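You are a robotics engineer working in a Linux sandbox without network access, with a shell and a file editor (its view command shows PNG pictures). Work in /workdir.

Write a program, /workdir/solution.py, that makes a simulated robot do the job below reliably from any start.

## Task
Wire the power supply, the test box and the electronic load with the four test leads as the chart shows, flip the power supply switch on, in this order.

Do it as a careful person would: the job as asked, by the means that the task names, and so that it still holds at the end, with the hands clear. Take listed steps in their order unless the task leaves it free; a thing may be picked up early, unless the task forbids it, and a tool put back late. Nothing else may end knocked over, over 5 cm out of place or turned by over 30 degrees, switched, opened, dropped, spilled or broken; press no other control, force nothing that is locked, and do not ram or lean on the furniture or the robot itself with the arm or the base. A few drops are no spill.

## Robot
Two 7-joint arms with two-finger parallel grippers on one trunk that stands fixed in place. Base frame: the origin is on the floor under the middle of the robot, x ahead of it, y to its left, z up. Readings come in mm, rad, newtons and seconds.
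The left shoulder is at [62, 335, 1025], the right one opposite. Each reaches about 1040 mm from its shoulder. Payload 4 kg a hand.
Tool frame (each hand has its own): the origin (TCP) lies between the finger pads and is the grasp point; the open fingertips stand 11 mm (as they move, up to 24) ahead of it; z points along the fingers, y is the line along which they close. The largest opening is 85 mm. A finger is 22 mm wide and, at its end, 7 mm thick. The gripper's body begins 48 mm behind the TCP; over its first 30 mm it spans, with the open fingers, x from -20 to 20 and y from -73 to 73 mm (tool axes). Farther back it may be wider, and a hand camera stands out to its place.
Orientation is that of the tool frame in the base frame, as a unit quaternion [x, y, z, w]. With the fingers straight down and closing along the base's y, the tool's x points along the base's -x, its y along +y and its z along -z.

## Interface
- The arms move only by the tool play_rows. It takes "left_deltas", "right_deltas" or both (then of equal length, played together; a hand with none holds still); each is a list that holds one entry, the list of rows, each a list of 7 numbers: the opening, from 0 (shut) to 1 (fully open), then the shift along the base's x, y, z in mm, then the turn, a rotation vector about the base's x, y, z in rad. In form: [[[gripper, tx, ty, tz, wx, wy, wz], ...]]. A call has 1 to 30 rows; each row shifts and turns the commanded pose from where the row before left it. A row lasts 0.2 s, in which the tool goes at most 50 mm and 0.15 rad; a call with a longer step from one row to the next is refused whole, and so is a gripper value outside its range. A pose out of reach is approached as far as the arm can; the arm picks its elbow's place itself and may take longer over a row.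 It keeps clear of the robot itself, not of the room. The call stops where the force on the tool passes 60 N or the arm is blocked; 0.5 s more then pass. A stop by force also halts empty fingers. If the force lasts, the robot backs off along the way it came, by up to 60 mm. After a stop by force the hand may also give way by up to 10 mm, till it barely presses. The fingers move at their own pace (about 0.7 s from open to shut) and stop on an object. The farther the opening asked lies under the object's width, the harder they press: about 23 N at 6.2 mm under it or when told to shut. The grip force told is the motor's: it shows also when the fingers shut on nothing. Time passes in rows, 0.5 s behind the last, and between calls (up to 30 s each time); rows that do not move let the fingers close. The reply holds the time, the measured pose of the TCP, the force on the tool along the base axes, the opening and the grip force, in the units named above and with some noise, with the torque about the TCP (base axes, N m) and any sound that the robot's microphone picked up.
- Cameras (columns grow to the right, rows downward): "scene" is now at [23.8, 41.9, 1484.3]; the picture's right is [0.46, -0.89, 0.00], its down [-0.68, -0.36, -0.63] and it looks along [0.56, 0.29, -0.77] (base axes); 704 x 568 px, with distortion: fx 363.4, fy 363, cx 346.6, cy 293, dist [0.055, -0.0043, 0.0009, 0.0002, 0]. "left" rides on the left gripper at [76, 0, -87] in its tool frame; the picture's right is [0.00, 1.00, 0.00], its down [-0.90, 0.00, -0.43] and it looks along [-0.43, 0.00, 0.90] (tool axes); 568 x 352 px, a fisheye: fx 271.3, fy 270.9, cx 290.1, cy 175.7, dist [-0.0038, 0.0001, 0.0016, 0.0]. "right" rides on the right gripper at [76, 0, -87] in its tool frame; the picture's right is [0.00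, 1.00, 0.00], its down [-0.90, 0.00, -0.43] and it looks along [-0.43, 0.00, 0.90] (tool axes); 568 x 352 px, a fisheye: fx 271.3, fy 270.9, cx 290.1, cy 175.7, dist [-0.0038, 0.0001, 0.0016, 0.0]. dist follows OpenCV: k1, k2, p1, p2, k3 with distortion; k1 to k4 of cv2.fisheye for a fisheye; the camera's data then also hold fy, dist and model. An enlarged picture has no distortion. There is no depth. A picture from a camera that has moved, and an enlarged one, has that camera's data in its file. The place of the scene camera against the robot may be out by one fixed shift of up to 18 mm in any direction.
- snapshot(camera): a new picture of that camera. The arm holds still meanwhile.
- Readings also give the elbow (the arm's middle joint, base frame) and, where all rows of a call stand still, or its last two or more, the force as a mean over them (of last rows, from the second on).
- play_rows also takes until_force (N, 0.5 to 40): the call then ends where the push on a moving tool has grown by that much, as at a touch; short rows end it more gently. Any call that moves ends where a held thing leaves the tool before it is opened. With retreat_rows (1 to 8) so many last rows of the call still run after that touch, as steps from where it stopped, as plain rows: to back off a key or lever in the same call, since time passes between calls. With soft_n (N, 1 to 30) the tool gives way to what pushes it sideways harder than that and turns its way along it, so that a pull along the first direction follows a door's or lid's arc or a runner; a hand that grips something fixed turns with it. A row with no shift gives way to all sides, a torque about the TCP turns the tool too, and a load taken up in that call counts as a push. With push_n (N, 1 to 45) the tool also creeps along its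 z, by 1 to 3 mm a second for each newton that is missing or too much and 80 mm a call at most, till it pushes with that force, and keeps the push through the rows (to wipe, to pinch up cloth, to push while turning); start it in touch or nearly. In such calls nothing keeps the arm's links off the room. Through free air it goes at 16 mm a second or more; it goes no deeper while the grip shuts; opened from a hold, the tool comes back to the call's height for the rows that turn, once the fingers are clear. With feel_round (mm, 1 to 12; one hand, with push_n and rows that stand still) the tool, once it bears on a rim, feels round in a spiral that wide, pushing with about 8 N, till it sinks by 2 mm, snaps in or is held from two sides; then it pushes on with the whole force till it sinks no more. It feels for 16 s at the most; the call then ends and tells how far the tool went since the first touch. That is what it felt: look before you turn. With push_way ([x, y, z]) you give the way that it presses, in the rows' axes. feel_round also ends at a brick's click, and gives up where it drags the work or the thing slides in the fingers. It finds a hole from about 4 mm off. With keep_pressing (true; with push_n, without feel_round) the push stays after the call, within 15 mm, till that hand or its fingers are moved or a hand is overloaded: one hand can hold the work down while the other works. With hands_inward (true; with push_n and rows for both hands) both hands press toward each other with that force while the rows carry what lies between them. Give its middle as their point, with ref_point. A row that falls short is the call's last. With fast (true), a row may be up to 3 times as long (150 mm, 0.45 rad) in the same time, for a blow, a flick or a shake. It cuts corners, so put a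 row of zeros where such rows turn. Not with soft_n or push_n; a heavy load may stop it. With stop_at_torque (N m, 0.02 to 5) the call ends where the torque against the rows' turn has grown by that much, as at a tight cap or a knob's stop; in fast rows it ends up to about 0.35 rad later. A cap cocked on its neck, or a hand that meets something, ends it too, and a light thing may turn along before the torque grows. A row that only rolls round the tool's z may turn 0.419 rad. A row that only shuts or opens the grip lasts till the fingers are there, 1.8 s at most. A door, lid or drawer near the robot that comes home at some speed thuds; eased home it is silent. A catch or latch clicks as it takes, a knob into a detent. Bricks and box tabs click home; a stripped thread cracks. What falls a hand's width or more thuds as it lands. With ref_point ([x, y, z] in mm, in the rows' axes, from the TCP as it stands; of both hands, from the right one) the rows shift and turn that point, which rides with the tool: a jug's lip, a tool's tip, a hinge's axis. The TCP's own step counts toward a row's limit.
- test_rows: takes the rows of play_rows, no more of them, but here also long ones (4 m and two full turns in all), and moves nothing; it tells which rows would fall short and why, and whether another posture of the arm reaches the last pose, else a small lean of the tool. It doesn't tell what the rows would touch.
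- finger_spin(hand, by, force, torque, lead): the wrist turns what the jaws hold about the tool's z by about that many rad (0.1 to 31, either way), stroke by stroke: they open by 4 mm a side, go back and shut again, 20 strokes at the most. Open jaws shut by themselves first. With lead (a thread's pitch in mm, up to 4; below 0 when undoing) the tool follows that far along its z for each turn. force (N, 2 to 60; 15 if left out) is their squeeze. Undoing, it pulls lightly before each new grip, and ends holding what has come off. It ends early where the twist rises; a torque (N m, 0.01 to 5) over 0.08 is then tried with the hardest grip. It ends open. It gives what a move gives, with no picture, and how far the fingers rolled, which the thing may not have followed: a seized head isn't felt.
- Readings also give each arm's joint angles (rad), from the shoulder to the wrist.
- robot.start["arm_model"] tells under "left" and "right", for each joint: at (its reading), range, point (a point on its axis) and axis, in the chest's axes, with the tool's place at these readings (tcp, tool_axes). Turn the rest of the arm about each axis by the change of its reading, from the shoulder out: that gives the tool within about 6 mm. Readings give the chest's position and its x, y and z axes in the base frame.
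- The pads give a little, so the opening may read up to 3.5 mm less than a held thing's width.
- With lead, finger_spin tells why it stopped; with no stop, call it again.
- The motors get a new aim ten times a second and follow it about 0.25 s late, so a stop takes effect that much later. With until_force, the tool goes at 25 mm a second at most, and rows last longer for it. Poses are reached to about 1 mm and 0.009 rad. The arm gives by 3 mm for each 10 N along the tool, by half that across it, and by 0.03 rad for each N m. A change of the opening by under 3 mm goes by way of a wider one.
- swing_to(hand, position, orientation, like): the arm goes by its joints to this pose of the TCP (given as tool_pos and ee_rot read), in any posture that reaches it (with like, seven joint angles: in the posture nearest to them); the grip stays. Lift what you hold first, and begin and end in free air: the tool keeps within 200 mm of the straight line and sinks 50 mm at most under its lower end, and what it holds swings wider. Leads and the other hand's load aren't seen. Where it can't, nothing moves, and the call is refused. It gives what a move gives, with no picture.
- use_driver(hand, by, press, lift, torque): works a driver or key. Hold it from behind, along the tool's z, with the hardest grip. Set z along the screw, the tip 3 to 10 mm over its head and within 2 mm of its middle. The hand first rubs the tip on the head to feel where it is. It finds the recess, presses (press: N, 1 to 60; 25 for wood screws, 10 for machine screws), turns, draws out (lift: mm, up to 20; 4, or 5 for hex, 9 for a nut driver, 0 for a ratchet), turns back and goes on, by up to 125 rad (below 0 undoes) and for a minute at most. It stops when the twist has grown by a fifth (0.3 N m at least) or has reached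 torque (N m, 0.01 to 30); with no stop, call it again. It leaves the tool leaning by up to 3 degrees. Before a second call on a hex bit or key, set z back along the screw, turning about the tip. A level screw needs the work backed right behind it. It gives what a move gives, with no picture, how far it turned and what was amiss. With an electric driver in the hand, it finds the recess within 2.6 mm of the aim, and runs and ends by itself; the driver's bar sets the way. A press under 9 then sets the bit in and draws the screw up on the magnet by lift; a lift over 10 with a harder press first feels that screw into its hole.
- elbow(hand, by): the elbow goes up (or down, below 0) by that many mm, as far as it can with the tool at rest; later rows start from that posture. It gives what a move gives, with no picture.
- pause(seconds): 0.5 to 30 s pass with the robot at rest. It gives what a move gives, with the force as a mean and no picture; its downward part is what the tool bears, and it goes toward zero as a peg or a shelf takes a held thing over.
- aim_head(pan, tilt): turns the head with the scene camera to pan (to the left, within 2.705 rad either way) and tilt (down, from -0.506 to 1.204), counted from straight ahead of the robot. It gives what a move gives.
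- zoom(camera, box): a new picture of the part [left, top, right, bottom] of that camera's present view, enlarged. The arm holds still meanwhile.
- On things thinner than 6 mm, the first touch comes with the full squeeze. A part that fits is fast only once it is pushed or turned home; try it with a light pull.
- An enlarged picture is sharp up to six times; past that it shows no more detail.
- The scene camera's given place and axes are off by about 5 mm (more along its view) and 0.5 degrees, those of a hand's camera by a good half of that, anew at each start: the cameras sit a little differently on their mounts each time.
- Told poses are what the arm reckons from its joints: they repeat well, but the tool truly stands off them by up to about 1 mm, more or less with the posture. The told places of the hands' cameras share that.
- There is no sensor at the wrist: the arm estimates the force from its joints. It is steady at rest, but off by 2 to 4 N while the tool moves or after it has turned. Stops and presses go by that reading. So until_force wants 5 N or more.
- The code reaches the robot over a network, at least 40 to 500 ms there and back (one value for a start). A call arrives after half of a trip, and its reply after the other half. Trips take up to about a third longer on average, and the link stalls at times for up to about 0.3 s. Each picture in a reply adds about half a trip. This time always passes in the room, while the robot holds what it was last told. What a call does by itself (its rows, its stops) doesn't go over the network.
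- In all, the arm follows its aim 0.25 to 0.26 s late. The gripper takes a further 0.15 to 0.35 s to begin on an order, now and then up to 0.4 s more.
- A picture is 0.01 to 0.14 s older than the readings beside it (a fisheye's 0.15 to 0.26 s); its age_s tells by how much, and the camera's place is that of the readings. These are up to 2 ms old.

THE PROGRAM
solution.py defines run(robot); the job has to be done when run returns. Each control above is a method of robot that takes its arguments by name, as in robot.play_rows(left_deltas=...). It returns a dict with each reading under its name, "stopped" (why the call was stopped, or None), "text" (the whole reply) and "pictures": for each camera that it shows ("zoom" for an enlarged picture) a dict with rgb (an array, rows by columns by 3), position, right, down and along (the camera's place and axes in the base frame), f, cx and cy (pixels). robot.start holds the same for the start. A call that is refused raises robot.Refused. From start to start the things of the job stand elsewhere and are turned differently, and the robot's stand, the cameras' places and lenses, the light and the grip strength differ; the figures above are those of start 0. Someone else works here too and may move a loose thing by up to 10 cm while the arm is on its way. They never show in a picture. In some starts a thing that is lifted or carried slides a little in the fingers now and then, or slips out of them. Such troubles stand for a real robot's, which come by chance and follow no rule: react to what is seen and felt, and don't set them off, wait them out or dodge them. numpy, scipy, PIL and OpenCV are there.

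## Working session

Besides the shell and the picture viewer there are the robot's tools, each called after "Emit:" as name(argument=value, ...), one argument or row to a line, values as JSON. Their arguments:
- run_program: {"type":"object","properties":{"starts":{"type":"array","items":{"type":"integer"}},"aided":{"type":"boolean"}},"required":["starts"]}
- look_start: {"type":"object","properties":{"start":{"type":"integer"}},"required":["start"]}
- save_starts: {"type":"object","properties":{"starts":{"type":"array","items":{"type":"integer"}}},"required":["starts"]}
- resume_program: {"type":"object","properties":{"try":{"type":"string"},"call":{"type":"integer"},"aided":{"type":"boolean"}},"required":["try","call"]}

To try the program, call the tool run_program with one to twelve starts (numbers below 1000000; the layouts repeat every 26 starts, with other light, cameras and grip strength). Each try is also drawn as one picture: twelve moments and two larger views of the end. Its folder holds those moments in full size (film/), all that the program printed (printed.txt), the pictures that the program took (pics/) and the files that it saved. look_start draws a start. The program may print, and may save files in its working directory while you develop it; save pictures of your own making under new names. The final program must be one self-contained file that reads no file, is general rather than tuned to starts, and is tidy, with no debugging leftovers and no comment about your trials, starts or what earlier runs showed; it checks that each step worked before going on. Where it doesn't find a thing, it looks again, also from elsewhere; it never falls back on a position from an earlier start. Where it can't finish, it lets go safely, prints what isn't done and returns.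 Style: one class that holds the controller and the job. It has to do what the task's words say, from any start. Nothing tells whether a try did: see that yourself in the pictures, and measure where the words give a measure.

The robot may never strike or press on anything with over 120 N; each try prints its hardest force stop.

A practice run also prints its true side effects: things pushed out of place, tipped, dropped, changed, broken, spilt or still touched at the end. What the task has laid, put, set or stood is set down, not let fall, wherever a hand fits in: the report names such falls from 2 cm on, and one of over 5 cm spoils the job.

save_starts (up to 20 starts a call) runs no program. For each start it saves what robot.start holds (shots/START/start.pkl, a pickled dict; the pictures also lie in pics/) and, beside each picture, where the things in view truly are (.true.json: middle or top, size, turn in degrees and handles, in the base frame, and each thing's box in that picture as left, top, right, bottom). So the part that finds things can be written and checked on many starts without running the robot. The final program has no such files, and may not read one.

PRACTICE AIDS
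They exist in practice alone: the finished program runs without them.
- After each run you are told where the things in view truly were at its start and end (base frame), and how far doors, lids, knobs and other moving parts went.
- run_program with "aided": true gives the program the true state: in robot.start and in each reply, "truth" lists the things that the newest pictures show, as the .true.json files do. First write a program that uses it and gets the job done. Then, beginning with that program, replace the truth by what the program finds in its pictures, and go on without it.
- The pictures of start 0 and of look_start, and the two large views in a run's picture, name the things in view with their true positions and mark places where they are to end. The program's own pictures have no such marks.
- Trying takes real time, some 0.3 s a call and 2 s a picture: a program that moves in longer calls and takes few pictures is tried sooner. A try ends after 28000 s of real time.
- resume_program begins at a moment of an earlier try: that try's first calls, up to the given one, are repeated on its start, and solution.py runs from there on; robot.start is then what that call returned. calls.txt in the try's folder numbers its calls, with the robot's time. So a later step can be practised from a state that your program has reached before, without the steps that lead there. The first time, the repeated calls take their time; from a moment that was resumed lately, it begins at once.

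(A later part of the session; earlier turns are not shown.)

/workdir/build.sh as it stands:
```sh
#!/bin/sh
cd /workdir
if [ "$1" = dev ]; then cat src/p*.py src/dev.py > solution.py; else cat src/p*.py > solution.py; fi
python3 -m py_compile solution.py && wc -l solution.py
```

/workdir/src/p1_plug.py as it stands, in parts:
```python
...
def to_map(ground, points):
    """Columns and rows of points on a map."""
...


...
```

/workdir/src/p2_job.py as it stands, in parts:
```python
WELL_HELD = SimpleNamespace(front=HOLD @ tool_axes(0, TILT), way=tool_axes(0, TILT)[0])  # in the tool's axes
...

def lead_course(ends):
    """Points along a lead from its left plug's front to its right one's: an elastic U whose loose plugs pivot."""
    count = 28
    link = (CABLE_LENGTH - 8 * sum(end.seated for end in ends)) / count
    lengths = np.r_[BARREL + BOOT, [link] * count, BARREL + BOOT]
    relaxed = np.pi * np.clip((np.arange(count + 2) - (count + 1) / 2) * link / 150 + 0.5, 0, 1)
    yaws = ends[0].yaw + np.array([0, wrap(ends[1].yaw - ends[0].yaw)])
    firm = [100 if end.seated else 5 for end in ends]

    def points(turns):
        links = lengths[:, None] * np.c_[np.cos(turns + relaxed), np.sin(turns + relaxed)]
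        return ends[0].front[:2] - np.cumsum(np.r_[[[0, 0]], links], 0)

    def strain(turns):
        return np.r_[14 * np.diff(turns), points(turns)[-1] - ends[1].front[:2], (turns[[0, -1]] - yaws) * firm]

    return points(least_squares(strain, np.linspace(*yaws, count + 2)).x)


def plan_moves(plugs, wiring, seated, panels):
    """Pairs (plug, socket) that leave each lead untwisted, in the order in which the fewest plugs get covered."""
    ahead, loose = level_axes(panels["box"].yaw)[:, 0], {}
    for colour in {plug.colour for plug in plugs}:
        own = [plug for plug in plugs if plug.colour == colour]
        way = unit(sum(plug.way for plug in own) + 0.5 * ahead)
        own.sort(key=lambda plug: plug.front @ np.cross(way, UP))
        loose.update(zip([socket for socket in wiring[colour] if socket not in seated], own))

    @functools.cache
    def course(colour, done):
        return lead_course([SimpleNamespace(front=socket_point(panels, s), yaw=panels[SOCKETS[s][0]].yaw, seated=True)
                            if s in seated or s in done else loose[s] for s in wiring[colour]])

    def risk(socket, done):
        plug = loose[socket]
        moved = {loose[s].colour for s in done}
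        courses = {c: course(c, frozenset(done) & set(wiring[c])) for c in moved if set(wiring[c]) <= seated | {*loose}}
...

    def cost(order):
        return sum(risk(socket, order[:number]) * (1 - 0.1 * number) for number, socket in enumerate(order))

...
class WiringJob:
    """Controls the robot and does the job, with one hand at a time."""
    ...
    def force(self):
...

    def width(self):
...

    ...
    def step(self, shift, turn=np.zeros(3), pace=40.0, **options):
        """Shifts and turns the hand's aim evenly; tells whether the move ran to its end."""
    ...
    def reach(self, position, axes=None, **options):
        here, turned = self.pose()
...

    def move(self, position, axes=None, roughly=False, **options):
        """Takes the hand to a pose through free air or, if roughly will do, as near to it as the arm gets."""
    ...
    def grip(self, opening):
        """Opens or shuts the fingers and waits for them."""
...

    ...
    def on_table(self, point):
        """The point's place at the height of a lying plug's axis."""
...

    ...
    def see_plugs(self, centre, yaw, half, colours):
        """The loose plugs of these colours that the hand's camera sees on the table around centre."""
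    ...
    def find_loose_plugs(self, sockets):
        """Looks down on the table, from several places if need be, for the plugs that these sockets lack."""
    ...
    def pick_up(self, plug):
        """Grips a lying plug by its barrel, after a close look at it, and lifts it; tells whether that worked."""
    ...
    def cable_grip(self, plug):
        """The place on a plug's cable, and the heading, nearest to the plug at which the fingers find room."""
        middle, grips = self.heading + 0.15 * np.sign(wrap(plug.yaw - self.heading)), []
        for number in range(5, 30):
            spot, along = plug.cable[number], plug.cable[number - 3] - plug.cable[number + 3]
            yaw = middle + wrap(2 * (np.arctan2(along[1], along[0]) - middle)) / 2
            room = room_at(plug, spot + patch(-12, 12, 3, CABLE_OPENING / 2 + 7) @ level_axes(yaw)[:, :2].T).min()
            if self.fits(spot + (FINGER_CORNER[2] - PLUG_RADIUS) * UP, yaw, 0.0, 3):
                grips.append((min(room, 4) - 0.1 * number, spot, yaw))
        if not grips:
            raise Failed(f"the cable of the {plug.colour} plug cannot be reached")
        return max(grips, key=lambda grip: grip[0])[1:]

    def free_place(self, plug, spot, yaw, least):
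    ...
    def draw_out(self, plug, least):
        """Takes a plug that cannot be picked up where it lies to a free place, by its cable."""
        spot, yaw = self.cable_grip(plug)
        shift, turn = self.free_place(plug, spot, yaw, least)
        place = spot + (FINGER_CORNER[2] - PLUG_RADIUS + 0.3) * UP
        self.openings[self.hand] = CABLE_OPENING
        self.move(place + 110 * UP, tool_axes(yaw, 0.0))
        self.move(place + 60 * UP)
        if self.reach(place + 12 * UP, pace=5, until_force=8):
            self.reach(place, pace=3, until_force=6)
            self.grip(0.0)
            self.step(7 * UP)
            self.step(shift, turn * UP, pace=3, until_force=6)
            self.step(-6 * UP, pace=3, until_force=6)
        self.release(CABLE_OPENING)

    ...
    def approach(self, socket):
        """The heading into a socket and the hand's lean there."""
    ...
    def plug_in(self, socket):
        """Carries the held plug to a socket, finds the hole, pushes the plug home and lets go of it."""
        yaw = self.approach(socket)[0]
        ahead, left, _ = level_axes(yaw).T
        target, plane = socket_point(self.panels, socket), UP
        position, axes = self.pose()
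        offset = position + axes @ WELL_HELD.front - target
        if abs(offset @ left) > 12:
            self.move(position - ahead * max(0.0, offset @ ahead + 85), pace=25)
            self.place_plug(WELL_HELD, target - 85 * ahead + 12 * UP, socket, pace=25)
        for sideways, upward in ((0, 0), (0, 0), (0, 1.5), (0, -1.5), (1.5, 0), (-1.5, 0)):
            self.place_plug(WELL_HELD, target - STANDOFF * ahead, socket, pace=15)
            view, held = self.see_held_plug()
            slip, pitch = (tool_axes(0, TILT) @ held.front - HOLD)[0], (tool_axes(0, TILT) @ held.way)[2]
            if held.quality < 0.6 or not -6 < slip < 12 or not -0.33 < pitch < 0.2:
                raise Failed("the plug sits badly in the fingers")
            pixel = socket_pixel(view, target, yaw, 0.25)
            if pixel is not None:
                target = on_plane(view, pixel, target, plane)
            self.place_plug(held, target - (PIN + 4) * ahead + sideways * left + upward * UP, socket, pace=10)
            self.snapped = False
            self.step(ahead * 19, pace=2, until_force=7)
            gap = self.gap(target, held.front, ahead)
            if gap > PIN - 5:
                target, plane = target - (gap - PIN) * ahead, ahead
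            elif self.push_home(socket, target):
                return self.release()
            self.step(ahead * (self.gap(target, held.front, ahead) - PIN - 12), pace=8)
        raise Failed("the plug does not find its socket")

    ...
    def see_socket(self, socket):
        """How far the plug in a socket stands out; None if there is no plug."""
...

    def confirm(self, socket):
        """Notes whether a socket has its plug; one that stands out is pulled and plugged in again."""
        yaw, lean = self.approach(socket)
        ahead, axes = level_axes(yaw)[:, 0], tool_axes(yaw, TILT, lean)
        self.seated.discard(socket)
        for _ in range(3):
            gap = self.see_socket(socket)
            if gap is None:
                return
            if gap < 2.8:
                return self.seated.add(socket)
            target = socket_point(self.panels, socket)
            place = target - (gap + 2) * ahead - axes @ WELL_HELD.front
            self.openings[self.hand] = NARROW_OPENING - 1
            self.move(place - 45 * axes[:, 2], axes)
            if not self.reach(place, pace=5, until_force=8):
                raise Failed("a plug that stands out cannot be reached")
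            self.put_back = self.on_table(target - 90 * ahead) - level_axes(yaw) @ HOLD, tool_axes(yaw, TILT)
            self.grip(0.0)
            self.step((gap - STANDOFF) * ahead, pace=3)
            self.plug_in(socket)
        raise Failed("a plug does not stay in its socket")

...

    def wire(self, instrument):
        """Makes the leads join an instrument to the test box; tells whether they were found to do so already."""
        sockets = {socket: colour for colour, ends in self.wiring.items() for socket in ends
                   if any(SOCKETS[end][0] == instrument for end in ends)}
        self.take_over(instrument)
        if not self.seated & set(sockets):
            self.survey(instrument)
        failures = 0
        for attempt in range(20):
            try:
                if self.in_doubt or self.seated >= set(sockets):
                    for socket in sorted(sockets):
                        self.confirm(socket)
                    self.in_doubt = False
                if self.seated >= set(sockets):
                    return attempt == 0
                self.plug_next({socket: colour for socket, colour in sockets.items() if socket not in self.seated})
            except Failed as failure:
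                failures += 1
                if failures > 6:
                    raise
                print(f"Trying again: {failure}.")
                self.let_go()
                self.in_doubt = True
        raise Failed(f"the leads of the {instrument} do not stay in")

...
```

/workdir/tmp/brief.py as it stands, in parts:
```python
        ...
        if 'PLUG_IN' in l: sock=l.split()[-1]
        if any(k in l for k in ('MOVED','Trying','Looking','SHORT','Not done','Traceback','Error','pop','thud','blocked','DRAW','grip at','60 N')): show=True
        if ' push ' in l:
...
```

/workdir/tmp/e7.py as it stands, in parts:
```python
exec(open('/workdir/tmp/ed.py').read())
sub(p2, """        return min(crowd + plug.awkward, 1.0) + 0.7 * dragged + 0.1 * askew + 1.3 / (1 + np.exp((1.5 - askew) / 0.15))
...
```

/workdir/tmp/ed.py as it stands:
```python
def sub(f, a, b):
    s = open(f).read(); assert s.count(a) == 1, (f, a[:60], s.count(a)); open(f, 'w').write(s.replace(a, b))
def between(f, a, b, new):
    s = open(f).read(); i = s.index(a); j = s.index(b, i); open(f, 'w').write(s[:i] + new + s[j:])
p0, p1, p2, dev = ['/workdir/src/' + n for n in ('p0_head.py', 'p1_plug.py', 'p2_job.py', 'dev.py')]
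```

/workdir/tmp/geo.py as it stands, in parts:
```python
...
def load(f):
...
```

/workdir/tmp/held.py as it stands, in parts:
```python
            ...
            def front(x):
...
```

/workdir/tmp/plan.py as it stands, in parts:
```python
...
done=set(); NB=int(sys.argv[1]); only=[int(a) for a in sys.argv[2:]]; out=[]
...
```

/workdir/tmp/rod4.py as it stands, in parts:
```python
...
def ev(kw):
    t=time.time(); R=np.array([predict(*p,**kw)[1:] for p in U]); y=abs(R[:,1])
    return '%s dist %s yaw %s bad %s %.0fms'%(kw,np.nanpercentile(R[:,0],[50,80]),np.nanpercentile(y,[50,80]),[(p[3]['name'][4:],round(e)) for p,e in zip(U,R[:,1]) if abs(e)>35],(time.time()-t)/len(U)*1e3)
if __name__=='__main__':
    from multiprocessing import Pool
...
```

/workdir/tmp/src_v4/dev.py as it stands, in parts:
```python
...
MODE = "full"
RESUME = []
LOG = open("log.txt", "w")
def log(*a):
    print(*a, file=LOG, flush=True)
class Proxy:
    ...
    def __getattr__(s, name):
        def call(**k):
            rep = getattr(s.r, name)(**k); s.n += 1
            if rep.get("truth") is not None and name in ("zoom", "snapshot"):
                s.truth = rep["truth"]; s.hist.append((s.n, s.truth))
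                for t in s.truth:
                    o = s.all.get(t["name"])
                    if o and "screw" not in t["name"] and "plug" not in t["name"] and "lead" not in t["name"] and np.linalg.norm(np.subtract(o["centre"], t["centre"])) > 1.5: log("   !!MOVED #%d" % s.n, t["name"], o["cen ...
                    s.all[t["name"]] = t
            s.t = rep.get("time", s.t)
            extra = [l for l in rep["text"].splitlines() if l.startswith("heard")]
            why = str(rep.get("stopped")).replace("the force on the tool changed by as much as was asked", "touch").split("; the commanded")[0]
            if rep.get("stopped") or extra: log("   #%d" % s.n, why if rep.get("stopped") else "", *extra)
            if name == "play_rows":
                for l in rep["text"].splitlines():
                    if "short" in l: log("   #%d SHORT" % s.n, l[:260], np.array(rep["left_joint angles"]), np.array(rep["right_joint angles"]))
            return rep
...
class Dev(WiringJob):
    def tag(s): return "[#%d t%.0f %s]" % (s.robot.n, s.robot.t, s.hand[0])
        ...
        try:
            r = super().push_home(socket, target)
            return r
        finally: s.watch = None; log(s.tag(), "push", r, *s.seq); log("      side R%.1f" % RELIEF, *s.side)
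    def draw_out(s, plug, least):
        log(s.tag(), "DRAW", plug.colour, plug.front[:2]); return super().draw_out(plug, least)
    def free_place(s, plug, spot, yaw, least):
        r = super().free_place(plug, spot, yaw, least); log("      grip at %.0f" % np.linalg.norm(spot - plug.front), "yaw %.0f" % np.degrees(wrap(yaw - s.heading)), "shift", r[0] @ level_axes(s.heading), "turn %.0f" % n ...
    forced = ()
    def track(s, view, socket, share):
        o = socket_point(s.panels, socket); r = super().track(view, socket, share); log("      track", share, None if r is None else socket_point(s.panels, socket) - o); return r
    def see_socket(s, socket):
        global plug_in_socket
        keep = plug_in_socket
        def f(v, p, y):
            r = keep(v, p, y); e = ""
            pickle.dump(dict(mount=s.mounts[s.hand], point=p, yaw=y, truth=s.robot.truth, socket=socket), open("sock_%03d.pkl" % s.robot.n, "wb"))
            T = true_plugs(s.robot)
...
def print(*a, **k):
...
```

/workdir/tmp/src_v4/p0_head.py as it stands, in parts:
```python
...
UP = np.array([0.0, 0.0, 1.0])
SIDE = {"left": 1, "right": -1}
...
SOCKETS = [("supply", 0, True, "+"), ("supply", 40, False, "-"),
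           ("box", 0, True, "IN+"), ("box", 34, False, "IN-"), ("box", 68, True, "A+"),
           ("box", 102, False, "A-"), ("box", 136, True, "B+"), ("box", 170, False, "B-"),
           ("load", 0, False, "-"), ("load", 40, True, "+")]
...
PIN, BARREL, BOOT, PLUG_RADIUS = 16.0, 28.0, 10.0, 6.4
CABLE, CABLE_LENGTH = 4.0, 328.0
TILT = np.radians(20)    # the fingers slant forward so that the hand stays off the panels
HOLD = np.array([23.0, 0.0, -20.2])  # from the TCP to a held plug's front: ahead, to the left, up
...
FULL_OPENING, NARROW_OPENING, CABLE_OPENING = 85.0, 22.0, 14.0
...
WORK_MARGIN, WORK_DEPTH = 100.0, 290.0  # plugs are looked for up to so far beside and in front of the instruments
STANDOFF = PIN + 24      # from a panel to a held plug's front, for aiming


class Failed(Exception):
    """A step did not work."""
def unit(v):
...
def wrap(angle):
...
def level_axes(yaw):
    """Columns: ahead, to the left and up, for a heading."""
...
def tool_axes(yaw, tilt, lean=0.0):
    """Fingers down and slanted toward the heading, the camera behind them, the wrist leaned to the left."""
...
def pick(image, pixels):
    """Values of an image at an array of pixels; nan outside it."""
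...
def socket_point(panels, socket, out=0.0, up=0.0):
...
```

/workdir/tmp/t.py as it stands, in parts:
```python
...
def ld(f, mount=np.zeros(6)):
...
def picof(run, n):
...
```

```bash
cd /workdir && cat > tmp/rod5.py <<'E'
exec(open('/workdir/tmp/t.py').read())
W={'red': [0, 2], 'black': [1, 3], 'yellow': [6, 9], 'blue': [7, 8]}
r='/workdir/runs/020_start115'; d=pickle.load(open(r+'/see_154.pkl','rb')); v=ld(picof(r,154),d['mount'])
job=WiringJob.__new__(WiringJob); job.panels=d['panels']; job.seated=d['seated']; job.heading=d['panels']['box'].yaw; job.look=lambda *a:v
P=sorted(job.see_plugs(d['centre'],d['yaw'],165,['blue']),key=lambda p:-p.front[1])
S=lambda s:SimpleNamespace(front=socket_point(d['panels'],s),yaw=d['panels'][SOCKETS[s][0]].yaw,seated=True)
print([p.front for p in P],S(7).front,S(8).front)
for e in ([S(7),P[1]],[P[0],S(8)]):
    c=lead_course(e); print(np.round(c[::3]).tolist(), np.degrees(np.arctan2(*(c[-1]-c[-2])[::-1])), np.degrees(np.arctan2(*(c[0]-c[1])[::-1])))
E
python3 tmp/rod5.py; grep -A4 "see \[" runs/020_start115/log.txt | sed -n '/#154/,/#219/p' | cut -c1-130
```

```text
[array([477.79, -32.76, 745.94]), array([482.05, -94.71, 745.94])] [ 629.94 -109.67  781.54] [ 642.69 -201.41  781.54]
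[[630.0, -110.0], [571.0, -101.0], [548.0, -76.0], [537.0, -44.0], [524.0, -12.0], [501.0, 13.0], [469.0, 24.0], [439.0, 10.0], [429.0, -23.0], [437.0, -56.0], [482.0, -95.0]] -35.910331245624484 -0.48839789091039004
[[478.0, -33.0], [446.0, -84.0], [434.0, -117.0], [424.0, -149.0], [429.0, -183.0], [450.0, -209.0], [482.0, -223.0], [515.0, -221.0], [548.0, -210.0], [582.0, -204.0], [642.0, -201.0]] 1.2876170423893754 55.79782884180231
[#154 t267 r] see [ 506.6 -158.4  745.9] 165
      yellow 0.94 [ 511. -208.] 34 {}    err [-1.   0.3 -0.1] -1 tilt 90
      yellow 0.93 [ 541.2 -262.2] 34 {}   {'black'} err [-1.   0.  -0.1] -1 tilt 90
      blue 0.94 [482.1 -94.7] 0 {}    err [-0.9  0.3 -0.1] 0 tilt 90
      blue 0.93 [477.8 -32.8] 1 {}    err [-1.2  0.2 -0.1] 1 tilt 90
--
[#157 t271 r] see [463.8 -33.  745.9] 50
      blue 0.93 [478.  -32.9] 0 {}    err [-1.   0.1 -0.1] 0 tilt 90
[#161 t280 r] grip 0.0 -> 12.8 25.9 [455.2 -33.2 766.5] [-0.6  1.2  0.6]
[#162 t282 r] PLUG_IN 7
[#166 t287 r] held slip [-0.6 -0.3 -0.1] yaw,pitch [-0.2  0.4] q 0.70 err [-1.  -0.4  0. ] tilt 90
--
[#180 t308 r] see [ 499.  -193.6  745.9] 165
      yellow 0.94 [ 541.5 -262. ] 35 {}    err [-0.6 -0.  -0.1] 0 tilt 90
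      yellow 0.82 [ 510.9 -208. ] 35 {'blue': 24}  HEMMED  err [-1.1  0.3 -1.1] 0 tilt 90
      blue 0.93 [504.8 -70. ] 123 {} AWK HEMMED  err [-0.7 -0.9 -1.1] -2 tilt 90
      plan [9, 6, 8]
--
[#183 t312 r] see [ 530.  -270.   745.9] 50
      yellow 0.92 [ 542.1 -262. ] 35 {}    err [-0.2 -0.3 -0.1] 0 tilt 90
[#187 t321 r] grip 0.0 -> 12.8 25.9 [ 522.4 -275.4  766.8] [ 0.2 -0.5 -0.2]
[#188 t323 r] PLUG_IN 9
[#192 t328 r] held slip [ 1.  -0.  -0.7] yaw,pitch [0.1 0.8] q 0.72 err [-0.3 -0.6 -0.5] tilt 91
--
[#206 t350 r] see [ 506.  -148.8  745.9] 165
      yellow 0.81 [ 509.1 -205.3] 36 {'blue': 29}  HEMMED {'black'} err [-1.3  1.4 -1.1] 1 tilt 90
      blue 0.94 [504.5 -69.8] 123 {} AWK HEMMED  err [-0.3 -0.8 -1.1] -2 tilt 90
      plan [6, 8]
[#206 t350 r] DRAW yellow [ 509.1 -205.3]
--
[#219 t374 r] see [ 505.  -147.5  745.9] 165
```

```bash
cd /workdir && ls tmp/*.py | tr '\n' ' '; grep -l "pairs.pkl" tmp/*.py; cat $(grep -l "dump.*pairs.pkl" tmp/*.py | head -1) | head -40; nproc
```

```text
tmp/base.py tmp/bk.py tmp/bk2.py tmp/brief.py tmp/cat.py tmp/clut.py tmp/crowd.py tmp/dbg.py tmp/disp.py tmp/drag.py tmp/e1.py tmp/e2.py tmp/e3.py tmp/e4.py tmp/e5.py tmp/e6.py tmp/e7.py tmp/e8.py tmp/e9.py tmp/ed.py tmp/exp_solution.py tmp/fp.py tmp/geo.py tmp/held.py tmp/kin.py tmp/lay.py tmp/maps.py tmp/mont.py tmp/pairs.py tmp/plan.py tmp/push.py tmp/rod.py tmp/rod2.py tmp/rod3.py tmp/rod4.py tmp/rod5.py tmp/see.py tmp/seq.py tmp/show.py tmp/sight.py tmp/sol_015.py tmp/t.py tmp/trace.py tmp/pairs.py
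tmp/rod.py
tmp/rod4.py
exec(open('/workdir/tmp/t.py').read())
W={'red': [0, 2], 'black': [1, 3], 'yellow': [6, 9], 'blue': [7, 8]}
out=[]
for r in sorted(glob.glob('/workdir/runs/01[59]_*')):
    seq=[]; last=None
    for f in sorted(glob.glob(r+'/see_*.pkl')):
        d=pickle.load(open(f,'rb')); n=int(f[-7:-4])
        if d['half']<100 or (frozenset(d['seated']),d.get('colours')==last and 0) in [(s[0],0) for s in seq]: continue
        try: v=ld(picof(r,n),d['mount'])
        except Exception: continue
        g=map_table(v,d['centre'],d['yaw'],165,d['panels'],d['seated']); P={}
        for c in W:
            k=2-len(set(W[c])&d['seated']); ps=sorted(lying_plugs(g,c),key=lambda p:-p.score)[:k]
            P[c]=[SimpleNamespace(colour=c,front=p.front,way=p.way,yaw=p.yaw,clutter=p.clutter,cable=p.cable) for p in ps if p.score>0.68]
        pts=from_map(g,np.moveaxis(np.mgrid[:331,:331],0,-1)); o=np.nan_to_num(pick(cv2.GaussianBlur(v.rgb,(0,0),.8),project(v,pts))); o*=110/np.median(o[g.usable])
        g.dist={c:cv2.distanceTransform(((m<0.5)&g.usable).astype(np.uint8),cv2.DIST_L2,5) for c,m in g.masks.items()}; del g.masks
        seq.append((frozenset(d['seated']),dict(name=r.split('/')[-1].replace('start','')+':%d'%n,P=P,g=g,im=o.clip(0,255).astype(np.uint8),panels=d['panels'],seated=set(d['seated']))))
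    for (a,A),(b,B) in zip(seq,seq[1:]):
        if len(b-a)==1 and a<b:
            s=list(b-a)[0]; c=[k for k in W if s in W[k]][0]
            if len(A['P'][c])==2-len(set(W[c])&a) and len(B['P'][c])==2-len(set(W[c])&b): out.append((c,s,A,B))
pickle.dump(out,open('/workdir/tmp/pairs.pkl','wb')); print(len(out))
for c,s,A,B in out:
    if len(B['P'][c])==1:
        q=B['P'][c][0]; L=sorted(A['P'][c],key=lambda p:p.front@np.cross(p.way,UP)); i=int(np.argmin([np.linalg.norm(p.front-14*p.way-q.front+14*q.way) for p in L])); p=L[i]; ax=level_axes(p.yaw)
        crossed=(W[c].index(s)==i)
        print(B['name'],c[:3],s,'X'*crossed,'moved',((socket_point(A['panels'],s)-L[1-i].front)@ax)[:2].round(),'other',((q.front-14*q.way-p.front+14*p.way)@ax)[:2].round(),round(np.degrees(wrap(q.yaw-p.yaw)))) if not crossed else 0
2
```

```bash
cd /workdir && sed -i "s#runs/01\[59\]_\*')#runs/019_*')+glob.glob('/workdir/runs/02*_*')#" tmp/pairs.py && python3 tmp/pairs.py | head -1 && cat > tmp/rod6.py <<'E'
import warnings; warnings.simplefilter('ignore')
exec(open('/workdir/tmp/t.py').read())
W={'red': [0, 2], 'black': [1, 3], 'yellow': [6, 9], 'blue': [7, 8]}
PAIRS=pickle.load(open('/workdir/tmp/pairs.pkl','rb'))
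def course(ends, before=None, fr=0.01, k=5, stiff=14, count=28, bend=150):
    link = (CABLE_LENGTH - 8 * sum(end.seated for end in ends)) / count
    lengths = np.r_[BARREL + BOOT, [link] * count, BARREL + BOOT]
    relaxed = np.pi * np.clip((np.arange(count + 2) - (count + 1) / 2) * link / bend + 0.5, 0, 1)
    yaws = ends[0].yaw + np.array([0, wrap(ends[1].yaw - ends[0].yaw)])
    firm = [100 if end.seated else k for end in ends]
    def points(turns):
        links = lengths[:, None] * np.c_[np.cos(turns + relaxed), np.sin(turns + relaxed)]
        return ends[0].front[:2] - np.cumsum(np.r_[[[0, 0]], links], 0)
    def strain(turns):
        p=points(turns)
        return np.r_[stiff * np.diff(turns), p[-1] - ends[1].front[:2], (turns[[0, -1]] - yaws) * firm, [] if before is None else fr*(p-before[1])[5:-5].ravel()]
    x=least_squares(strain, np.linspace(*yaws, count + 2) if before is None else before[0],ftol=1e-5).x
    return x,points(x)
def predict(c,s,A,B,steps=None,**kw):
    h=A['panels']['box'].yaw; L=sorted(A['P'][c],key=lambda p:p.front@np.cross(sum(q.way for q in A['P'][c]),UP)); e0=[];e1=[]; loose=None
    for i,so in enumerate(W[c]):
        S=SimpleNamespace(front=socket_point(B['panels'],so),yaw=B['panels'][SOCKETS[so][0]].yaw,seated=True)
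        if so in A['seated']: e0.append(S); e1.append(S)
        else:
            p=L[min(i,len(L)-1)]; P=SimpleNamespace(front=p.front,yaw=p.yaw,seated=False); e0.append(P); e1.append(S if so==s else P)
            if so!=s: loose=i
    if steps is None: st=course(e1,**kw)
    else:
        st=course(e0,**kw); i=W[c].index(s); T=e1[i]; mid=T.front-85*level_axes(T.yaw)[:,0]
        for pos in list(np.linspace(e0[i].front,mid,steps+1)[1:])+[T.front]:
            e=list(e1); e[i]=SimpleNamespace(front=pos,yaw=T.yaw,seated=True); st=course(e,st,**kw)
    N=st[1]; g=B['g']; P=np.linspace(N[1:-2],N[2:-1],3).reshape(-1,2); d=pick(g.dist[c],to_map(g,np.c_[P,0*P[:,0]+g.corner[2]]))
    return N,np.nanmean(d),(np.degrees(wrap(st[0][[0,-1]][loose]-B['P'][c][0].yaw)) if loose is not None else np.nan)
U=[p for p in PAIRS if len(p[3]['P'][p[0]])==1]
def ev(kw):
    t=time.time(); R=np.array([predict(*p,**kw)[1:] for p in U]); y=abs(R[:,1])
    return '%s dist %s yaw %s bad %s %.0fms'%(kw,np.nanpercentile(R[:,0],[50,80]),np.nanpercentile(y,[50,80]),[(p[3]['name'][2:],round(e)) for p,e in zip(U,R[:,1]) if abs(e)>30],(time.time()-t)/len(U)*1e3)
if __name__=='__main__':
    from multiprocessing import Pool
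    print(len(U))
    for r in Pool(2).map(ev,eval(sys.argv[1])): print(r)
E
OMP_NUM_THREADS=1 python3 tmp/rod6.py "[{},dict(steps=0),dict(steps=1),dict(steps=1,k=3),dict(steps=1,k=3,fr=0.005),dict(steps=1,k=3,fr=0.02),dict(steps=1,k=2),dict(steps=2,k=3)]"
```

```text
156
90
{} dist [4.91 9.6 ] yaw [ 9.81 16.07] bad [('9_115:182', -155), ('9_116:210', -31), ('9_130:51', 51), ('0_115:180', -159), ('0_121:51', -41), ('0_130:51', 51)] 11ms
{'steps': 0} dist [ 6.15 12.48] yaw [ 8.79 22.02] bad [('9_105:179', -33), ('9_115:182', -133), ('9_130:51', 40), ('0_109:241', 31), ('0_115:180', -138), ('0_121:51', -37), ('0_130:51', 40)] 18ms
{'steps': 1} dist [ 6.1  11.16] yaw [ 8.86 18.67] bad [('9_115:182', -133), ('9_130:51', 35), ('0_109:241', 32), ('0_115:180', -138), ('0_130:51', 35)] 24ms
{'steps': 1, 'k': 3} dist [ 5.82 11.14] yaw [ 6.3  11.77] bad [('9_124:311', 38), ('0_109:241', 45), ('0_118:180', 33), ('0_124:277', 40)] 25ms
{'steps': 1, 'k': 3, 'fr': 0.005} dist [3.81 8.5 ] yaw [5.37 9.7 ] bad [('9_124:311', 33), ('9_130:51', 38), ('0_124:277', 36), ('0_130:51', 39)] 25ms
{'steps': 1, 'k': 3, 'fr': 0.02} dist [ 9.46 18.06] yaw [13.35 20.48] bad [('9_105:179', -55), ('9_115:182', -41), ('9_117:177', -43), ('9_124:311', 37), ('0_109:241', 53), ('0_115:180', -49), ('0_118:180', 37), ('0_124:277', 39)] 25ms
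{'steps': 1, 'k': 2} dist [ 6.36 12.25] yaw [ 5.79 12.9 ] bad [('9_111:182', 33), ('9_124:311', 48), ('0_107:207', 30), ('0_109:241', 55), ('0_118:180', 49), ('0_124:277', 50)] 25ms
{'steps': 2, 'k': 3} dist [ 5.99 11.37] yaw [ 6.39 12.18] bad [('9_124:311', 38), ('0_109:241', 45), ('0_118:180', 35), ('0_124:277', 40)] 30ms
```

```bash
cd /workdir && cat > tmp/f1.py <<'E'
exec(open('/workdir/tmp/ed.py').read())
between(p2, "def lead_course(", "def plan_moves(", '''def lead_course(ends, before=None):
    """A lead from its left plug to its right one: an elastic U that rubs on the mat as it leaves its course before."""
    count = 28
    link = (CABLE_LENGTH - 8 * sum(end.seated for end in ends)) / count
    lengths = np.r_[BARREL + BOOT, [link] * count, BARREL + BOOT]
    relaxed = np.pi * np.clip((np.arange(count + 2) - (count + 1) / 2) * link / 150 + 0.5, 0, 1)
    yaws = ends[0].yaw + np.array([0, wrap(ends[1].yaw - ends[0].yaw)])
    firm = [100 if end.seated else 3 for end in ends]

    def laid(turns):
        links = lengths[:, None] * np.c_[np.cos(turns + relaxed), np.sin(turns + relaxed)]
        return SimpleNamespace(turns=turns, points=ends[0].front[:2] - np.cumsum(np.r_[[[0, 0]], links], 0))

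    def strain(turns):
        points = laid(turns).points
        rubbing = 0.005 * (points - before.points)[5:-5].ravel() if before else []
        return np.r_[14 * np.diff(turns), points[-1] - ends[1].front[:2], (turns[[0, -1]] - yaws) * firm, rubbing]

    return laid(least_squares(strain, before.turns if before else np.linspace(*yaws, count + 2), ftol=1e-5).x)


''')
between(p2, "    @functools.cache", "    def cost(order)", '''    whole = [colour for colour, ends in wiring.items() if {*ends} & {*loose} and {*ends} <= seated | {*loose}]

    def plugged(socket, out):
        return SimpleNamespace(front=socket_point(panels, socket, out), yaw=panels[SOCKETS[socket][0]].yaw, seated=True)

    @functools.cache
    def course(colour, done):
        ends = {s: plugged(s, 0) if s in seated or s in done else loose[s] for s in wiring[colour]}
        if not done:
            return lead_course([*ends.values()])
        on_its_way = lead_course([*{**ends, done[-1]: plugged(done[-1], CARRY_OUT)}.values()], course(colour, done[:-1]))
        return lead_course([*ends.values()], on_its_way)

    def risk(socket, done):
        plug, moved = loose[socket], {loose[s].colour for s in done}
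        courses = {colour: course(colour, tuple(s for s in done if s in wiring[colour])).points
                   for colour in whole if moved & {colour, plug.colour}}
        front, way, crowd = plug.front[:2], plug.way[:2], 0.0
        if plug.colour in courses:
            own = courses[plug.colour][::1 if socket == wiring[plug.colour][0] else -1]
            way, courses[plug.colour] = unit(own[0] - own[1]), own[8:]
        body = front - np.linspace(-8, BARREL, 5)[:, None] * way
        for points in courses.values():
            gap = np.linalg.norm(np.linspace(points[:-1], points[1:], 4).reshape(-1, 1, 2) - body, axis=2).min()
            crowd += 1 / (1 + np.exp(min((gap - 20) / 5, 20)))
        crowd += sum(min(1.0, length / 5) for colour, length in plug.clutter.items() if colour not in moved)
        above = set().union(*(p.under for p in plugs if p.colour == plug.colour))
        dragged = any(loose[s].colour in above for s in loose if s not in done)
        askew = np.arccos(np.clip(way @ ahead[:2], -1, 1))
        backward = 1 / (1 + np.exp((1.5 - askew) / 0.15))
        return min(crowd + plug.awkward, 1.0) + 1.3 * (dragged + backward) + 0.1 * askew

''')
sub(p2, "loose.update(zip([socket for socket in wiring[colour] if socket not in seated], own))\n\n", "loose.update(zip([socket for socket in wiring[colour] if socket not in seated], own))\n")
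sub(p0, "STANDOFF = PIN + 24      # from a panel to a held plug's front, for aiming\n", "STANDOFF = PIN + 24      # from a panel to a held plug's front, for aiming\nCARRY_OUT = 85.0         # the same while the plug is carried along the panels\n")
sub(p2, "offset @ ahead + 85)", "offset @ ahead + CARRY_OUT)")
sub(p2, "target - 85 * ahead + 12 * UP", "target - CARRY_OUT * ahead + 12 * UP")
E
python3 tmp/f1.py && time python3 tmp/plan.py 1 > tmp/plan_c.txt; paste <(cut -d' ' -f1-3 tmp/plan_a.txt) <(cut -d'{' -f1 tmp/plan_c.txt) 
```

```text
0 2310 0.66	0 2310 0.62 [0.0, 0.04, 0.08, 0.74] 
1 2310 0.1	1 2310 0.12 [0.0, 0.06, 0.06, 0.04] 
1 9687 0.41	1 9687 0.56 [0.06, 0.06, 0.01, 0.63] 
2 0231 0.71	2 0231 0.78 [0.03, 0.08, 0.09, 0.87] 
2 7689 0.23	2 7689 0.33 [0.05, 0.0, 0.19, 0.16] 
3 2310 0.5	3 1023 0.57 [0.04, 0.03, 0.05, 0.65] 
3 9768 0.96	3 9768 0.98 [0.01, 0.26, 0.01, 1.05] 
4 1023 0.15	4 1023 0.19 [0.02, 0.01, 0.06, 0.17] 
4 9687 1.32	4 9687 1.34 [0.0, 0.05, 0.65, 1.09] 
5 1023 0.15	5 1023 0.18 [0.03, 0.0, 0.14, 0.06] 
5 6897 0.29	5 6897 0.39 [0.01, 0.05, 0.16, 0.29] 
6 2310 0.65	6 2310 0.71 [0.03, 0.02, 0.08, 0.85] 
6 9876 0.11	6 9876 0.12 [0.02, 0.03, 0.03, 0.07] 
7 2130 0.41	7 1023 0.46 [0.01, 0.01, 0.11, 0.5] 
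7 7698 0.63	7 9876 0.72 [0.07, 0.02, 0.03, 0.88] 
8 1023 0.41	8 1023 0.5 [0.04, 0.35, 0.09, 0.11] 
8 7689 0.18	8 7689 0.24 [0.0, 0.07, 0.16, 0.07] 
9 1023 0.83	9 0231 0.93 [0.07, 0.14, 0.01, 1.05] 
10 2310 0.12	10 2310 0.14 [0.01, 0.03, 0.1, 0.03] 
10 9768 0.06	10 9768 0.06 [0.0, 0.01, 0.02, 0.06] 
11 3021 0.69	11 3021 0.81 [0.0, 0.37, 0.51, 0.11] 
11 7698 0.53	11 9687 0.62 [0.06, 0.08, 0.41, 0.22] 
12 1023 0.54	12 1023 0.54 [0.02, 0.01, 0.06, 0.66] 
12 7689 0.24	12 7689 0.23 [0.04, 0.02, 0.08, 0.17] 
13 2310 0.1	13 2310 0.14 [0.01, 0.03, 0.09, 0.05] 
13 9678 1.0	13 9687 1.04 [0.06, 0.1, 1.03, 0.11] 
14 2310 0.14	14 2310 0.18 [0.0, 0.05, 0.06, 0.13] 
14 7689 0.38	14 7689 0.68 [0.0, 0.02, 0.72, 0.12] 
15 2310 0.19	15 2310 0.2 [0.04, 0.02, 0.07, 0.13] 
15 9867 0.14	15 9867 0.16 [0.02, 0.04, 0.02, 0.13] 
16 1023 0.14	16 1023 0.19 [0.02, 0.04, 0.1, 0.08] 
16 7968 0.22	16 7968 0.25 [0.01, 0.02, 0.03, 0.27] 
17 1023 0.86	17 1023 0.87 [0.06, 0.06, 0.07, 1.0] 
17 6987 0.59	17 6987 0.67 [0.05, 0.17, 0.2, 0.44] 
18 3102 0.78	18 3102 0.81 [0.03, 0.07, 0.02, 1.01] 
18 6897 0.48	18 6897 0.61 [0.05, 0.2, 0.35, 0.15] 
20 2310 1.27	20 2031 0.92 [0.04, 0.02, 0.97, 0.11] 
20 6987 0.71	20 9867 0.73 [0.05, 0.03, 0.63, 0.22] 
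22 1023 0.29	22 1023 0.47 [0.06, 0.01, 0.09, 0.48] 
22 9867 0.33	22 9867 0.36 [0.02, 0.06, 0.05, 0.36] 
real	0m25.254s
user	0m39.464s
sys	0m0.668s
```

```bash
cd /workdir && cat > tmp/f2.py <<'E'
exec(open('/workdir/tmp/ed.py').read())
between(p2, "    def confirm(self, socket):", "    def wire(self, instrument):", '''    def pull_out(self, socket, gap):
        """Grips the plug that stands so far out of a socket, and pulls it right out."""
        yaw, lean = self.approach(socket)
        ahead, axes = level_axes(yaw)[:, 0], tool_axes(yaw, TILT, lean)
        target = socket_point(self.panels, socket)
        place = target - (gap + 2) * ahead - axes @ WELL_HELD.front
        self.openings[self.hand] = NARROW_OPENING - 1
        self.move(place - 45 * axes[:, 2], axes)
        if not self.reach(place, pace=5, until_force=8):
            raise Failed("a plug cannot be reached in its socket")
        self.put_back = self.on_table(target - 90 * ahead) - level_axes(yaw) @ HOLD, tool_axes(yaw, TILT)
        self.grip(0.0)
        self.step((gap - STANDOFF) * ahead, pace=3)

    def confirm(self, socket):
        """Notes whether a socket has its plug; one that stands out is pulled and plugged in again."""
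        self.seated.discard(socket)
        for _ in range(3):
            gap = self.see_socket(socket)
            if gap is None:
                return
            if gap < 2.8:
                return self.seated.add(socket)
            self.pull_out(socket, gap)
            self.plug_in(socket)
        raise Failed("a plug does not stay in its socket")

    def change_ends(self, filled, socket):
        """Moves a lead's seated plug over to the lead's other socket, which takes its cable off the loose plug."""
        self.seated.discard(filled)
        gap = self.see_socket(filled)
        if gap is not None:
            self.pull_out(filled, gap)
            self.plug_in(socket)
            self.confirm(socket)

    def plug_next(self, empty):
        """Fills one of the empty sockets, if need be after drawing its plug out from among the leads."""
        balked = None
        for attempt, least in enumerate((20, 40, 60, 40, 80, 60, 20)):
            moves = plan_moves(self.find_loose_plugs(empty), self.wiring, self.seated, self.panels)
            if not moves:
                raise Failed(f"no loose {' or '.join(set(empty.values()))} plug is to be seen")
            plug, socket = moves[0]
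            filled = self.seated & set(self.wiring[plug.colour])
            if plug.free and not (balked and np.linalg.norm(balked.front - plug.front) < 10):
                if self.pick_up(plug):
                    self.plug_in(socket)
                    self.last_seen[plug.colour] = [p for p in self.last_seen[plug.colour] if p is not plug]
                    return self.confirm(socket)
            elif filled and attempt >= 3:
                return self.change_ends(*filled, socket)
            else:
                self.draw_out(plug, least)
            balked = plug if plug.free else None
            if self.in_doubt:
                return
        raise Failed(f"the {plug.colour} plug cannot be picked up")

''')
sub(p2, """        if not grips:
            raise Failed(f"the cable of the {plug.colour} plug cannot be reached")
        return max(grips, key=lambda grip: grip[0])[1:]
""", """        return max(grips, key=lambda grip: grip[0])[1:] if grips else (None, None)
""")
sub(p2, """        spot, yaw = self.cable_grip(plug)
""", """        spot, yaw = self.cable_grip(plug)
        if spot is None:
            return
""")
sub(dev, """            if name == "play_rows":
""", """            if "left_joint angles" in rep: print(s.n, *[np.array(rep[h + k]).round(2).tolist() for h in SIDE for k in ("_joint angles", "_tool_pos")], file=JOINTS, flush=True)
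            if name == "play_rows":
""")
sub(dev, """LOG = open("log.txt", "w")
""", """LOG = open("log.txt", "w"); JOINTS = open("joints.txt", "w")
""")
sub(dev, """    forced = ()
""", """    def pull_out(s, socket, gap):
        log(s.tag(), "PULL_OUT", socket); super().pull_out(socket, gap); log(s.tag(), "pulled", s.width(), s.force())
""")
sub(dev, "RESUME = []", 'RESUME = ["020_113:109"]')
E
python3 tmp/f2.py && sed -i "s/'grip at','60 N'/'grip at','60 N','PULL'/" tmp/brief.py && ./build.sh dev
```

```text
1390 solution.py
```

Emit:
resume_program(
  try="020_start113",
  call=109,
  aided=true,
)

```text
start 113: the program ran to its end; ended at 1304 s after 821 calls; force stops 0; side effects: none; picture: runs/021_start113/film.png
truly, at the start (base frame, mm): black test lead middle [493.0, 147.0, 744.0]; black plug middle [591.0, 192.0, 746.0], turned -81.0 degrees; black plug middle [602.0, 132.0, 747.0], turned -83.0 degrees; red test lead middle [502.0, 84.0, 744.0]; red plug middle [609.0, 45.0, 746.0], turned -124.0 degrees; red plug middle [565.0, 1.0, 746.0], turned -126.0 degrees; blue test lead middle [478.0, -86.0, 743.0]; blue plug middle [577.0, -46.0, 746.0], turned -85.0 degrees; blue plug middle [586.0, -108.0, 746.0], turned -85.0 degrees; yellow test lead middle [406.0, -198.0, 742.0]; yellow plug middle [507.0, -151.0, 746.0], turned -81.0 degrees; yellow plug middle [511.0, -213.0, 746.0], turned -81.0 degrees; power supply switch middle [676.0, 217.0, 782.0], turned to -12.0 degrees (shut -12.0, open 12.0); new tip middle [535.0, 355.0, 783.0], turned -90.0 degrees; burnt tip middle [615.0, 355.0, 783.0], turned -90.0 degrees; tip stand middle [575.0, 355.0, 751.0], turned 0.0 degrees
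truly, at the end (base frame, mm): black test lead middle [540.0, 77.0, 756.0]; black plug middle [666.0, 37.0, 782.0], turned -98.0 degrees; black plug middle [587.0, 77.0, 767.0], turned -90.0 degrees; red test lead middle [574.0, 114.0, 769.0]; red plug middle [668.0, 184.0, 782.0], turned -89.0 degrees; red plug middle [670.0, 71.0, 782.0], turned -95.0 degrees; blue test lead middle [478.0, -86.0, 743.0]; blue plug middle [577.0, -46.0, 746.0], turned -85.0 degrees; blue plug middle [586.0, -108.0, 746.0], turned -85.0 degrees; yellow test lead middle [406.0, -198.0, 742.0]; yellow plug middle [507.0, -151.0, 746.0], turned -81.0 degrees; yellow plug middle [511.0, -213.0, 746.0], turned -81.0 degrees; power supply switch middle [676.0, 218.0, 782.0], turned to -12.0 degrees (shut -12.0, open 12.0); new tip middle [535.0, 355.0, 783.0], turned -90.0 degrees; burnt tip middle [615.0, 355.0, 783.0], turned -90.0 degrees; tip stand middle [575.0, 355.0, 751.0], turned 0.0 degrees
truly, parts that move: power supply switch turns from -12 (shut) to 12 (open) degrees: -12 at the start, -12 to -12 on the way, -12 at the end
Trying again: no loose black plug is to be seen.
Looking again: the black plug does not lie free where it was seen.
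Looking again: the red plug does not lie free where it was seen.
Looking again: the black plug does not lie free where it was seen.
Looking again: the red plug does not lie free where it was seen.
Looking again: the black plug does not lie free where it was seen.
Trying again: the black plug cannot be picked up.
Looking again: the red plug does not lie free where it was seen.
Trying again: the left hand cannot get to [631.  50. 801.].
Trying again: no loose black or red plug is to be seen.
Trying again: no loose black or red plug is to be seen.
Trying again: no loose black or red plug is to be seen.
CRASH _next
    raise Failed(f"no loose {' or '.join(set(empty.values()))} plug is to be seen")
<run_path>.Failed: no loose black or red plug is to be seen

end [#930 t1304 l] [0] real 2607
```

```bash
cd /workdir && python3 tmp/brief.py 021 | cut -c1-170 | head -90; python3 tmp/seq.py 300 5 021_113:2:22
```

```text
== 021_start113
  sNone [#114 t159 l] DRAW black [644.4 110.5]
  sNone grip at 51 yaw -43 shift [-48.3  -5.6   0. ] turn 26
  sNone [#127 t182 l] DRAW black [642.  104.2]
  sNone grip at 63 yaw -32 shift [-41.1 -22.    0. ] turn 26
  sNone [#140 t203 l] DRAW black [651.8 121.7]
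  sNone grip at 59 yaw -21 shift [-57.1 -21.2   0. ] turn 4
  sNone [#155 t226 l] PULL_OUT 1
  sNone #159  heard: pop
  s3 [#180 t262 l] SOCKET 1 gap -2.0 q 0.41 true [ -0.5 -39.8  -0.5] 90
  s3 [#182 t264 l] SOCKET 2 gap 8.0 q 0.75 true [ 8.5 -0.5  1.5] 94
  s3 [#182 t264 l] PULL_OUT 2
  s2 [#188 t275 l] held slip [ 1.6 -0.4  0.1] yaw,pitch [-0.   4.1] q 0.69 err [ 0.5 -1.1  0.9] tilt 94
  s2 [#208 t299 l] DRAW black [594.7  55.6]
  s2 grip at 51 yaw -29 shift [-33.5 -30.4   0. ] turn 0
  s2 [#221 t322 l] DRAW black [624.3  57.6]
  s2 [#223 t323 l] DRAW black [624.1  59.3]
  s2 [#227 t327 l] PULL_OUT 3
  s2 #231  heard: pop
  s1 [#256 t366 l] SOCKET 3 gap 3.2 q 0.38 true [ -0.3 -33.9  -0.5] 90
  s1 #261 SHORT left hand out of reach, approached as far as the arm can: row 5 (row 5: joint 4 at its end (1 is at the shoulder); short by 32.0 mm and 0.0 rad) [ 0.7  1.
  s1 [#264 t375 l] DRAW black [655.3  61.7]
  s1 grip at 132 yaw -65 shift [-23.6   9.2   0. ] turn 105
  s1 [#277 t400 l] DRAW black [659.5  76.7]
  s1 grip at 99 yaw -47 shift [-47.5  10.3   0. ] turn -39
  s1 [#290 t427 l] DRAW black [638.1  59.1]
  s1 grip at 114 yaw -69 shift [-50.3 -45.6   0. ] turn 6
  s1 #306 SHORT left hand out of reach, approached as far as the arm can: row 5 (row 5: joint 4 at its end (1 is at the shoulder); short by 31.0 mm and 0.0 rad) [ 0.7  1.
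  s1 [#311 t462 l] PULL_OUT 1
  s1 #315  heard: pop
  s3 [#336 t498 l] SOCKET 1 gap -1.4 q 0.41 true [ -0.2 -39.7  -0.5] 90
  s3 [#346 t508 l] DRAW black [621.7  51.3]
  s3 [#352 t514 l] DRAW black [621.4  51.4]
  s3 [#358 t520 l] DRAW black [622.2  51.1]
  s3 [#366 t528 l] PULL_OUT 3
  s3 #370  heard: pop
  s1 [#395 t567 l] SOCKET 3 gap 3.4 q 0.39 true [ -0.2 -34.4  -0.5] 91
  s1 [#399 t571 l] DRAW black [648.  64.]
  s1 grip at 105 yaw -54 shift [-24.4  -6.8   0. ] turn -32
  s1 [#414 t596 l] DRAW black [647.4  42.2]
  s1 grip at 118 yaw -60 shift [-39.2  17.9   0. ] turn -26
  s1 [#427 t622 l] DRAW black [633.2  59.5]
  s1 grip at 109 yaw -68 shift [-26.7 -54.8   0. ] turn 5
  s1 #443 SHORT left hand out of reach, approached as far as the arm can: row 5 (row 5: joint 4 at its end (1 is at the shoulder); short by 33.0 mm and 0.0 rad) [ 0.7  1.
  s1 [#448 t657 l] PULL_OUT 1
  s1 #452  heard: pop
  s3 [#472 t692 l] SOCKET 1 gap -2.0 q 0.42 true [ -0.3 -39.9  -0.5] 90
  s3 [#480 t700 l] DRAW black [654.9  59.7]
  s3 grip at 97 yaw 30 shift [-15.2  16.8   0. ] turn 33
  s3 [#495 t724 l] DRAW black [640.5  56.8]
  s3 grip at 107 yaw 42 shift [-39.2  17.9   0. ] turn 21
  s3 [#508 t748 l] DRAW black [614.5  66.4]
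  s3 grip at 109 yaw 30 shift [  4.9 -64.3   0. ] turn -13
  s3 !!MOVED #521 test box [750.0, -25.0, 801.0] [763.0, -25.0, 812.0]
  s3 !!MOVED #523 test box [763.0, -25.0, 812.0] [747.0, -10.0, 822.0]
  s3 !!MOVED #525 test box [747.0, -10.0, 822.0] [721.0, -15.0, 811.0]
  s3 #526  heard: thud
  s3 !!MOVED #531 test box [721.0, -15.0, 811.0] [710.0, -15.0, 801.0]
  s3 Trying again: no loose black plug is to be seen.
  s3 [#539 t793 l] SOCKET 1 gap -2.0 q 0.41 true [  0.6 -39.   -0.5] 90
  s3 [#541 t795 l] SOCKET 2 gap 13.6 q 0.30 true [ 39.1 -11.8  -0.5] 91
  s3 [#543 t797 l] SOCKET 2 gap 13.8 q 0.33 true [ 39.1 -11.8  -0.5] 91
  s3 [#545 t800 l] SOCKET 2 gap -0.2 q 0.31 true [ 39.1 -11.8  -0.5] 91
  s3 [#547 t802 l] SOCKET 3 gap 13.6 q 0.31 true [ 40.8 -11.6  -0.5] 91
  s3 [#549 t804 l] SOCKET 3 gap 13.8 q 0.31 true [ 40.8 -11.6  -0.5] 91
  s3 [#551 t806 l] SOCKET 3 gap -0.8 q 0.29 true [ 40.8 -11.6  -0.5] 91
  s3 Looking again: the black plug does not lie free where it was seen.
  s3 Looking again: the red plug does not lie free where it was seen.
  s3 [#571 t830 l] DRAW red [639.9  69. ]
  s3 grip at 51 yaw -5 shift [-21.2  57.1   0. ] turn -1
  s3 Looking again: the black plug does not lie free where it was seen.
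  s3 Looking again: the red plug does not lie free where it was seen.
  s3 Looking again: the black plug does not lie free where it was seen.
  s3 [#621 t895 l] DRAW black [641.   30.9]
  s3 grip at 51 yaw -3 shift [-40.7 -14.    0. ] turn 9
  s3 Trying again: the black plug cannot be picked up.
  s3 [#637 t920 l] SOCKET 1 gap -1.8 q 0.41 true [  0.4 -40.   -0.5] 90
  s3 [#639 t922 l] SOCKET 2 gap 13.8 q 0.34 true [ 41.2 -10.7  -0.5] 91
  s3 [#641 t924 l] SOCKET 2 gap 13.8 q 0.33 true [ 41.2 -10.7  -0.5] 91
  s3 [#643 t927 l] SOCKET 2 gap -0.2 q 0.32 true [ 41.2 -10.7  -0.5] 91
  s3 [#645 t929 l] SOCKET 3 gap 13.8 q 0.32 true [ 41.9 -10.9  -0.5] 90
  s3 [#647 t931 l] SOCKET 3 gap 13.8 q 0.28 true [ 41.9 -10.9  -0.5] 90
  s3 [#649 t934 l] SOCKET 3 gap 0.4 q 0.30 true [ 41.9 -10.9  -0.5] 90
  s3 Looking again: the red plug does not lie free where it was seen.
  s3 [#664 t952 l] DRAW red [636.8  68.5]
  s3 grip at 51 yaw -5 shift [-22.   41.1   0. ] turn -1
  s3 [#681 t976 l] DRAW red [636.2  68.9]
  s3 grip at 51 yaw -4 shift [-21.2  57.1   0. ] turn -1
  s3 [#700 t1005 l] PULL_OUT 0
  s3 #704  heard: pop
```

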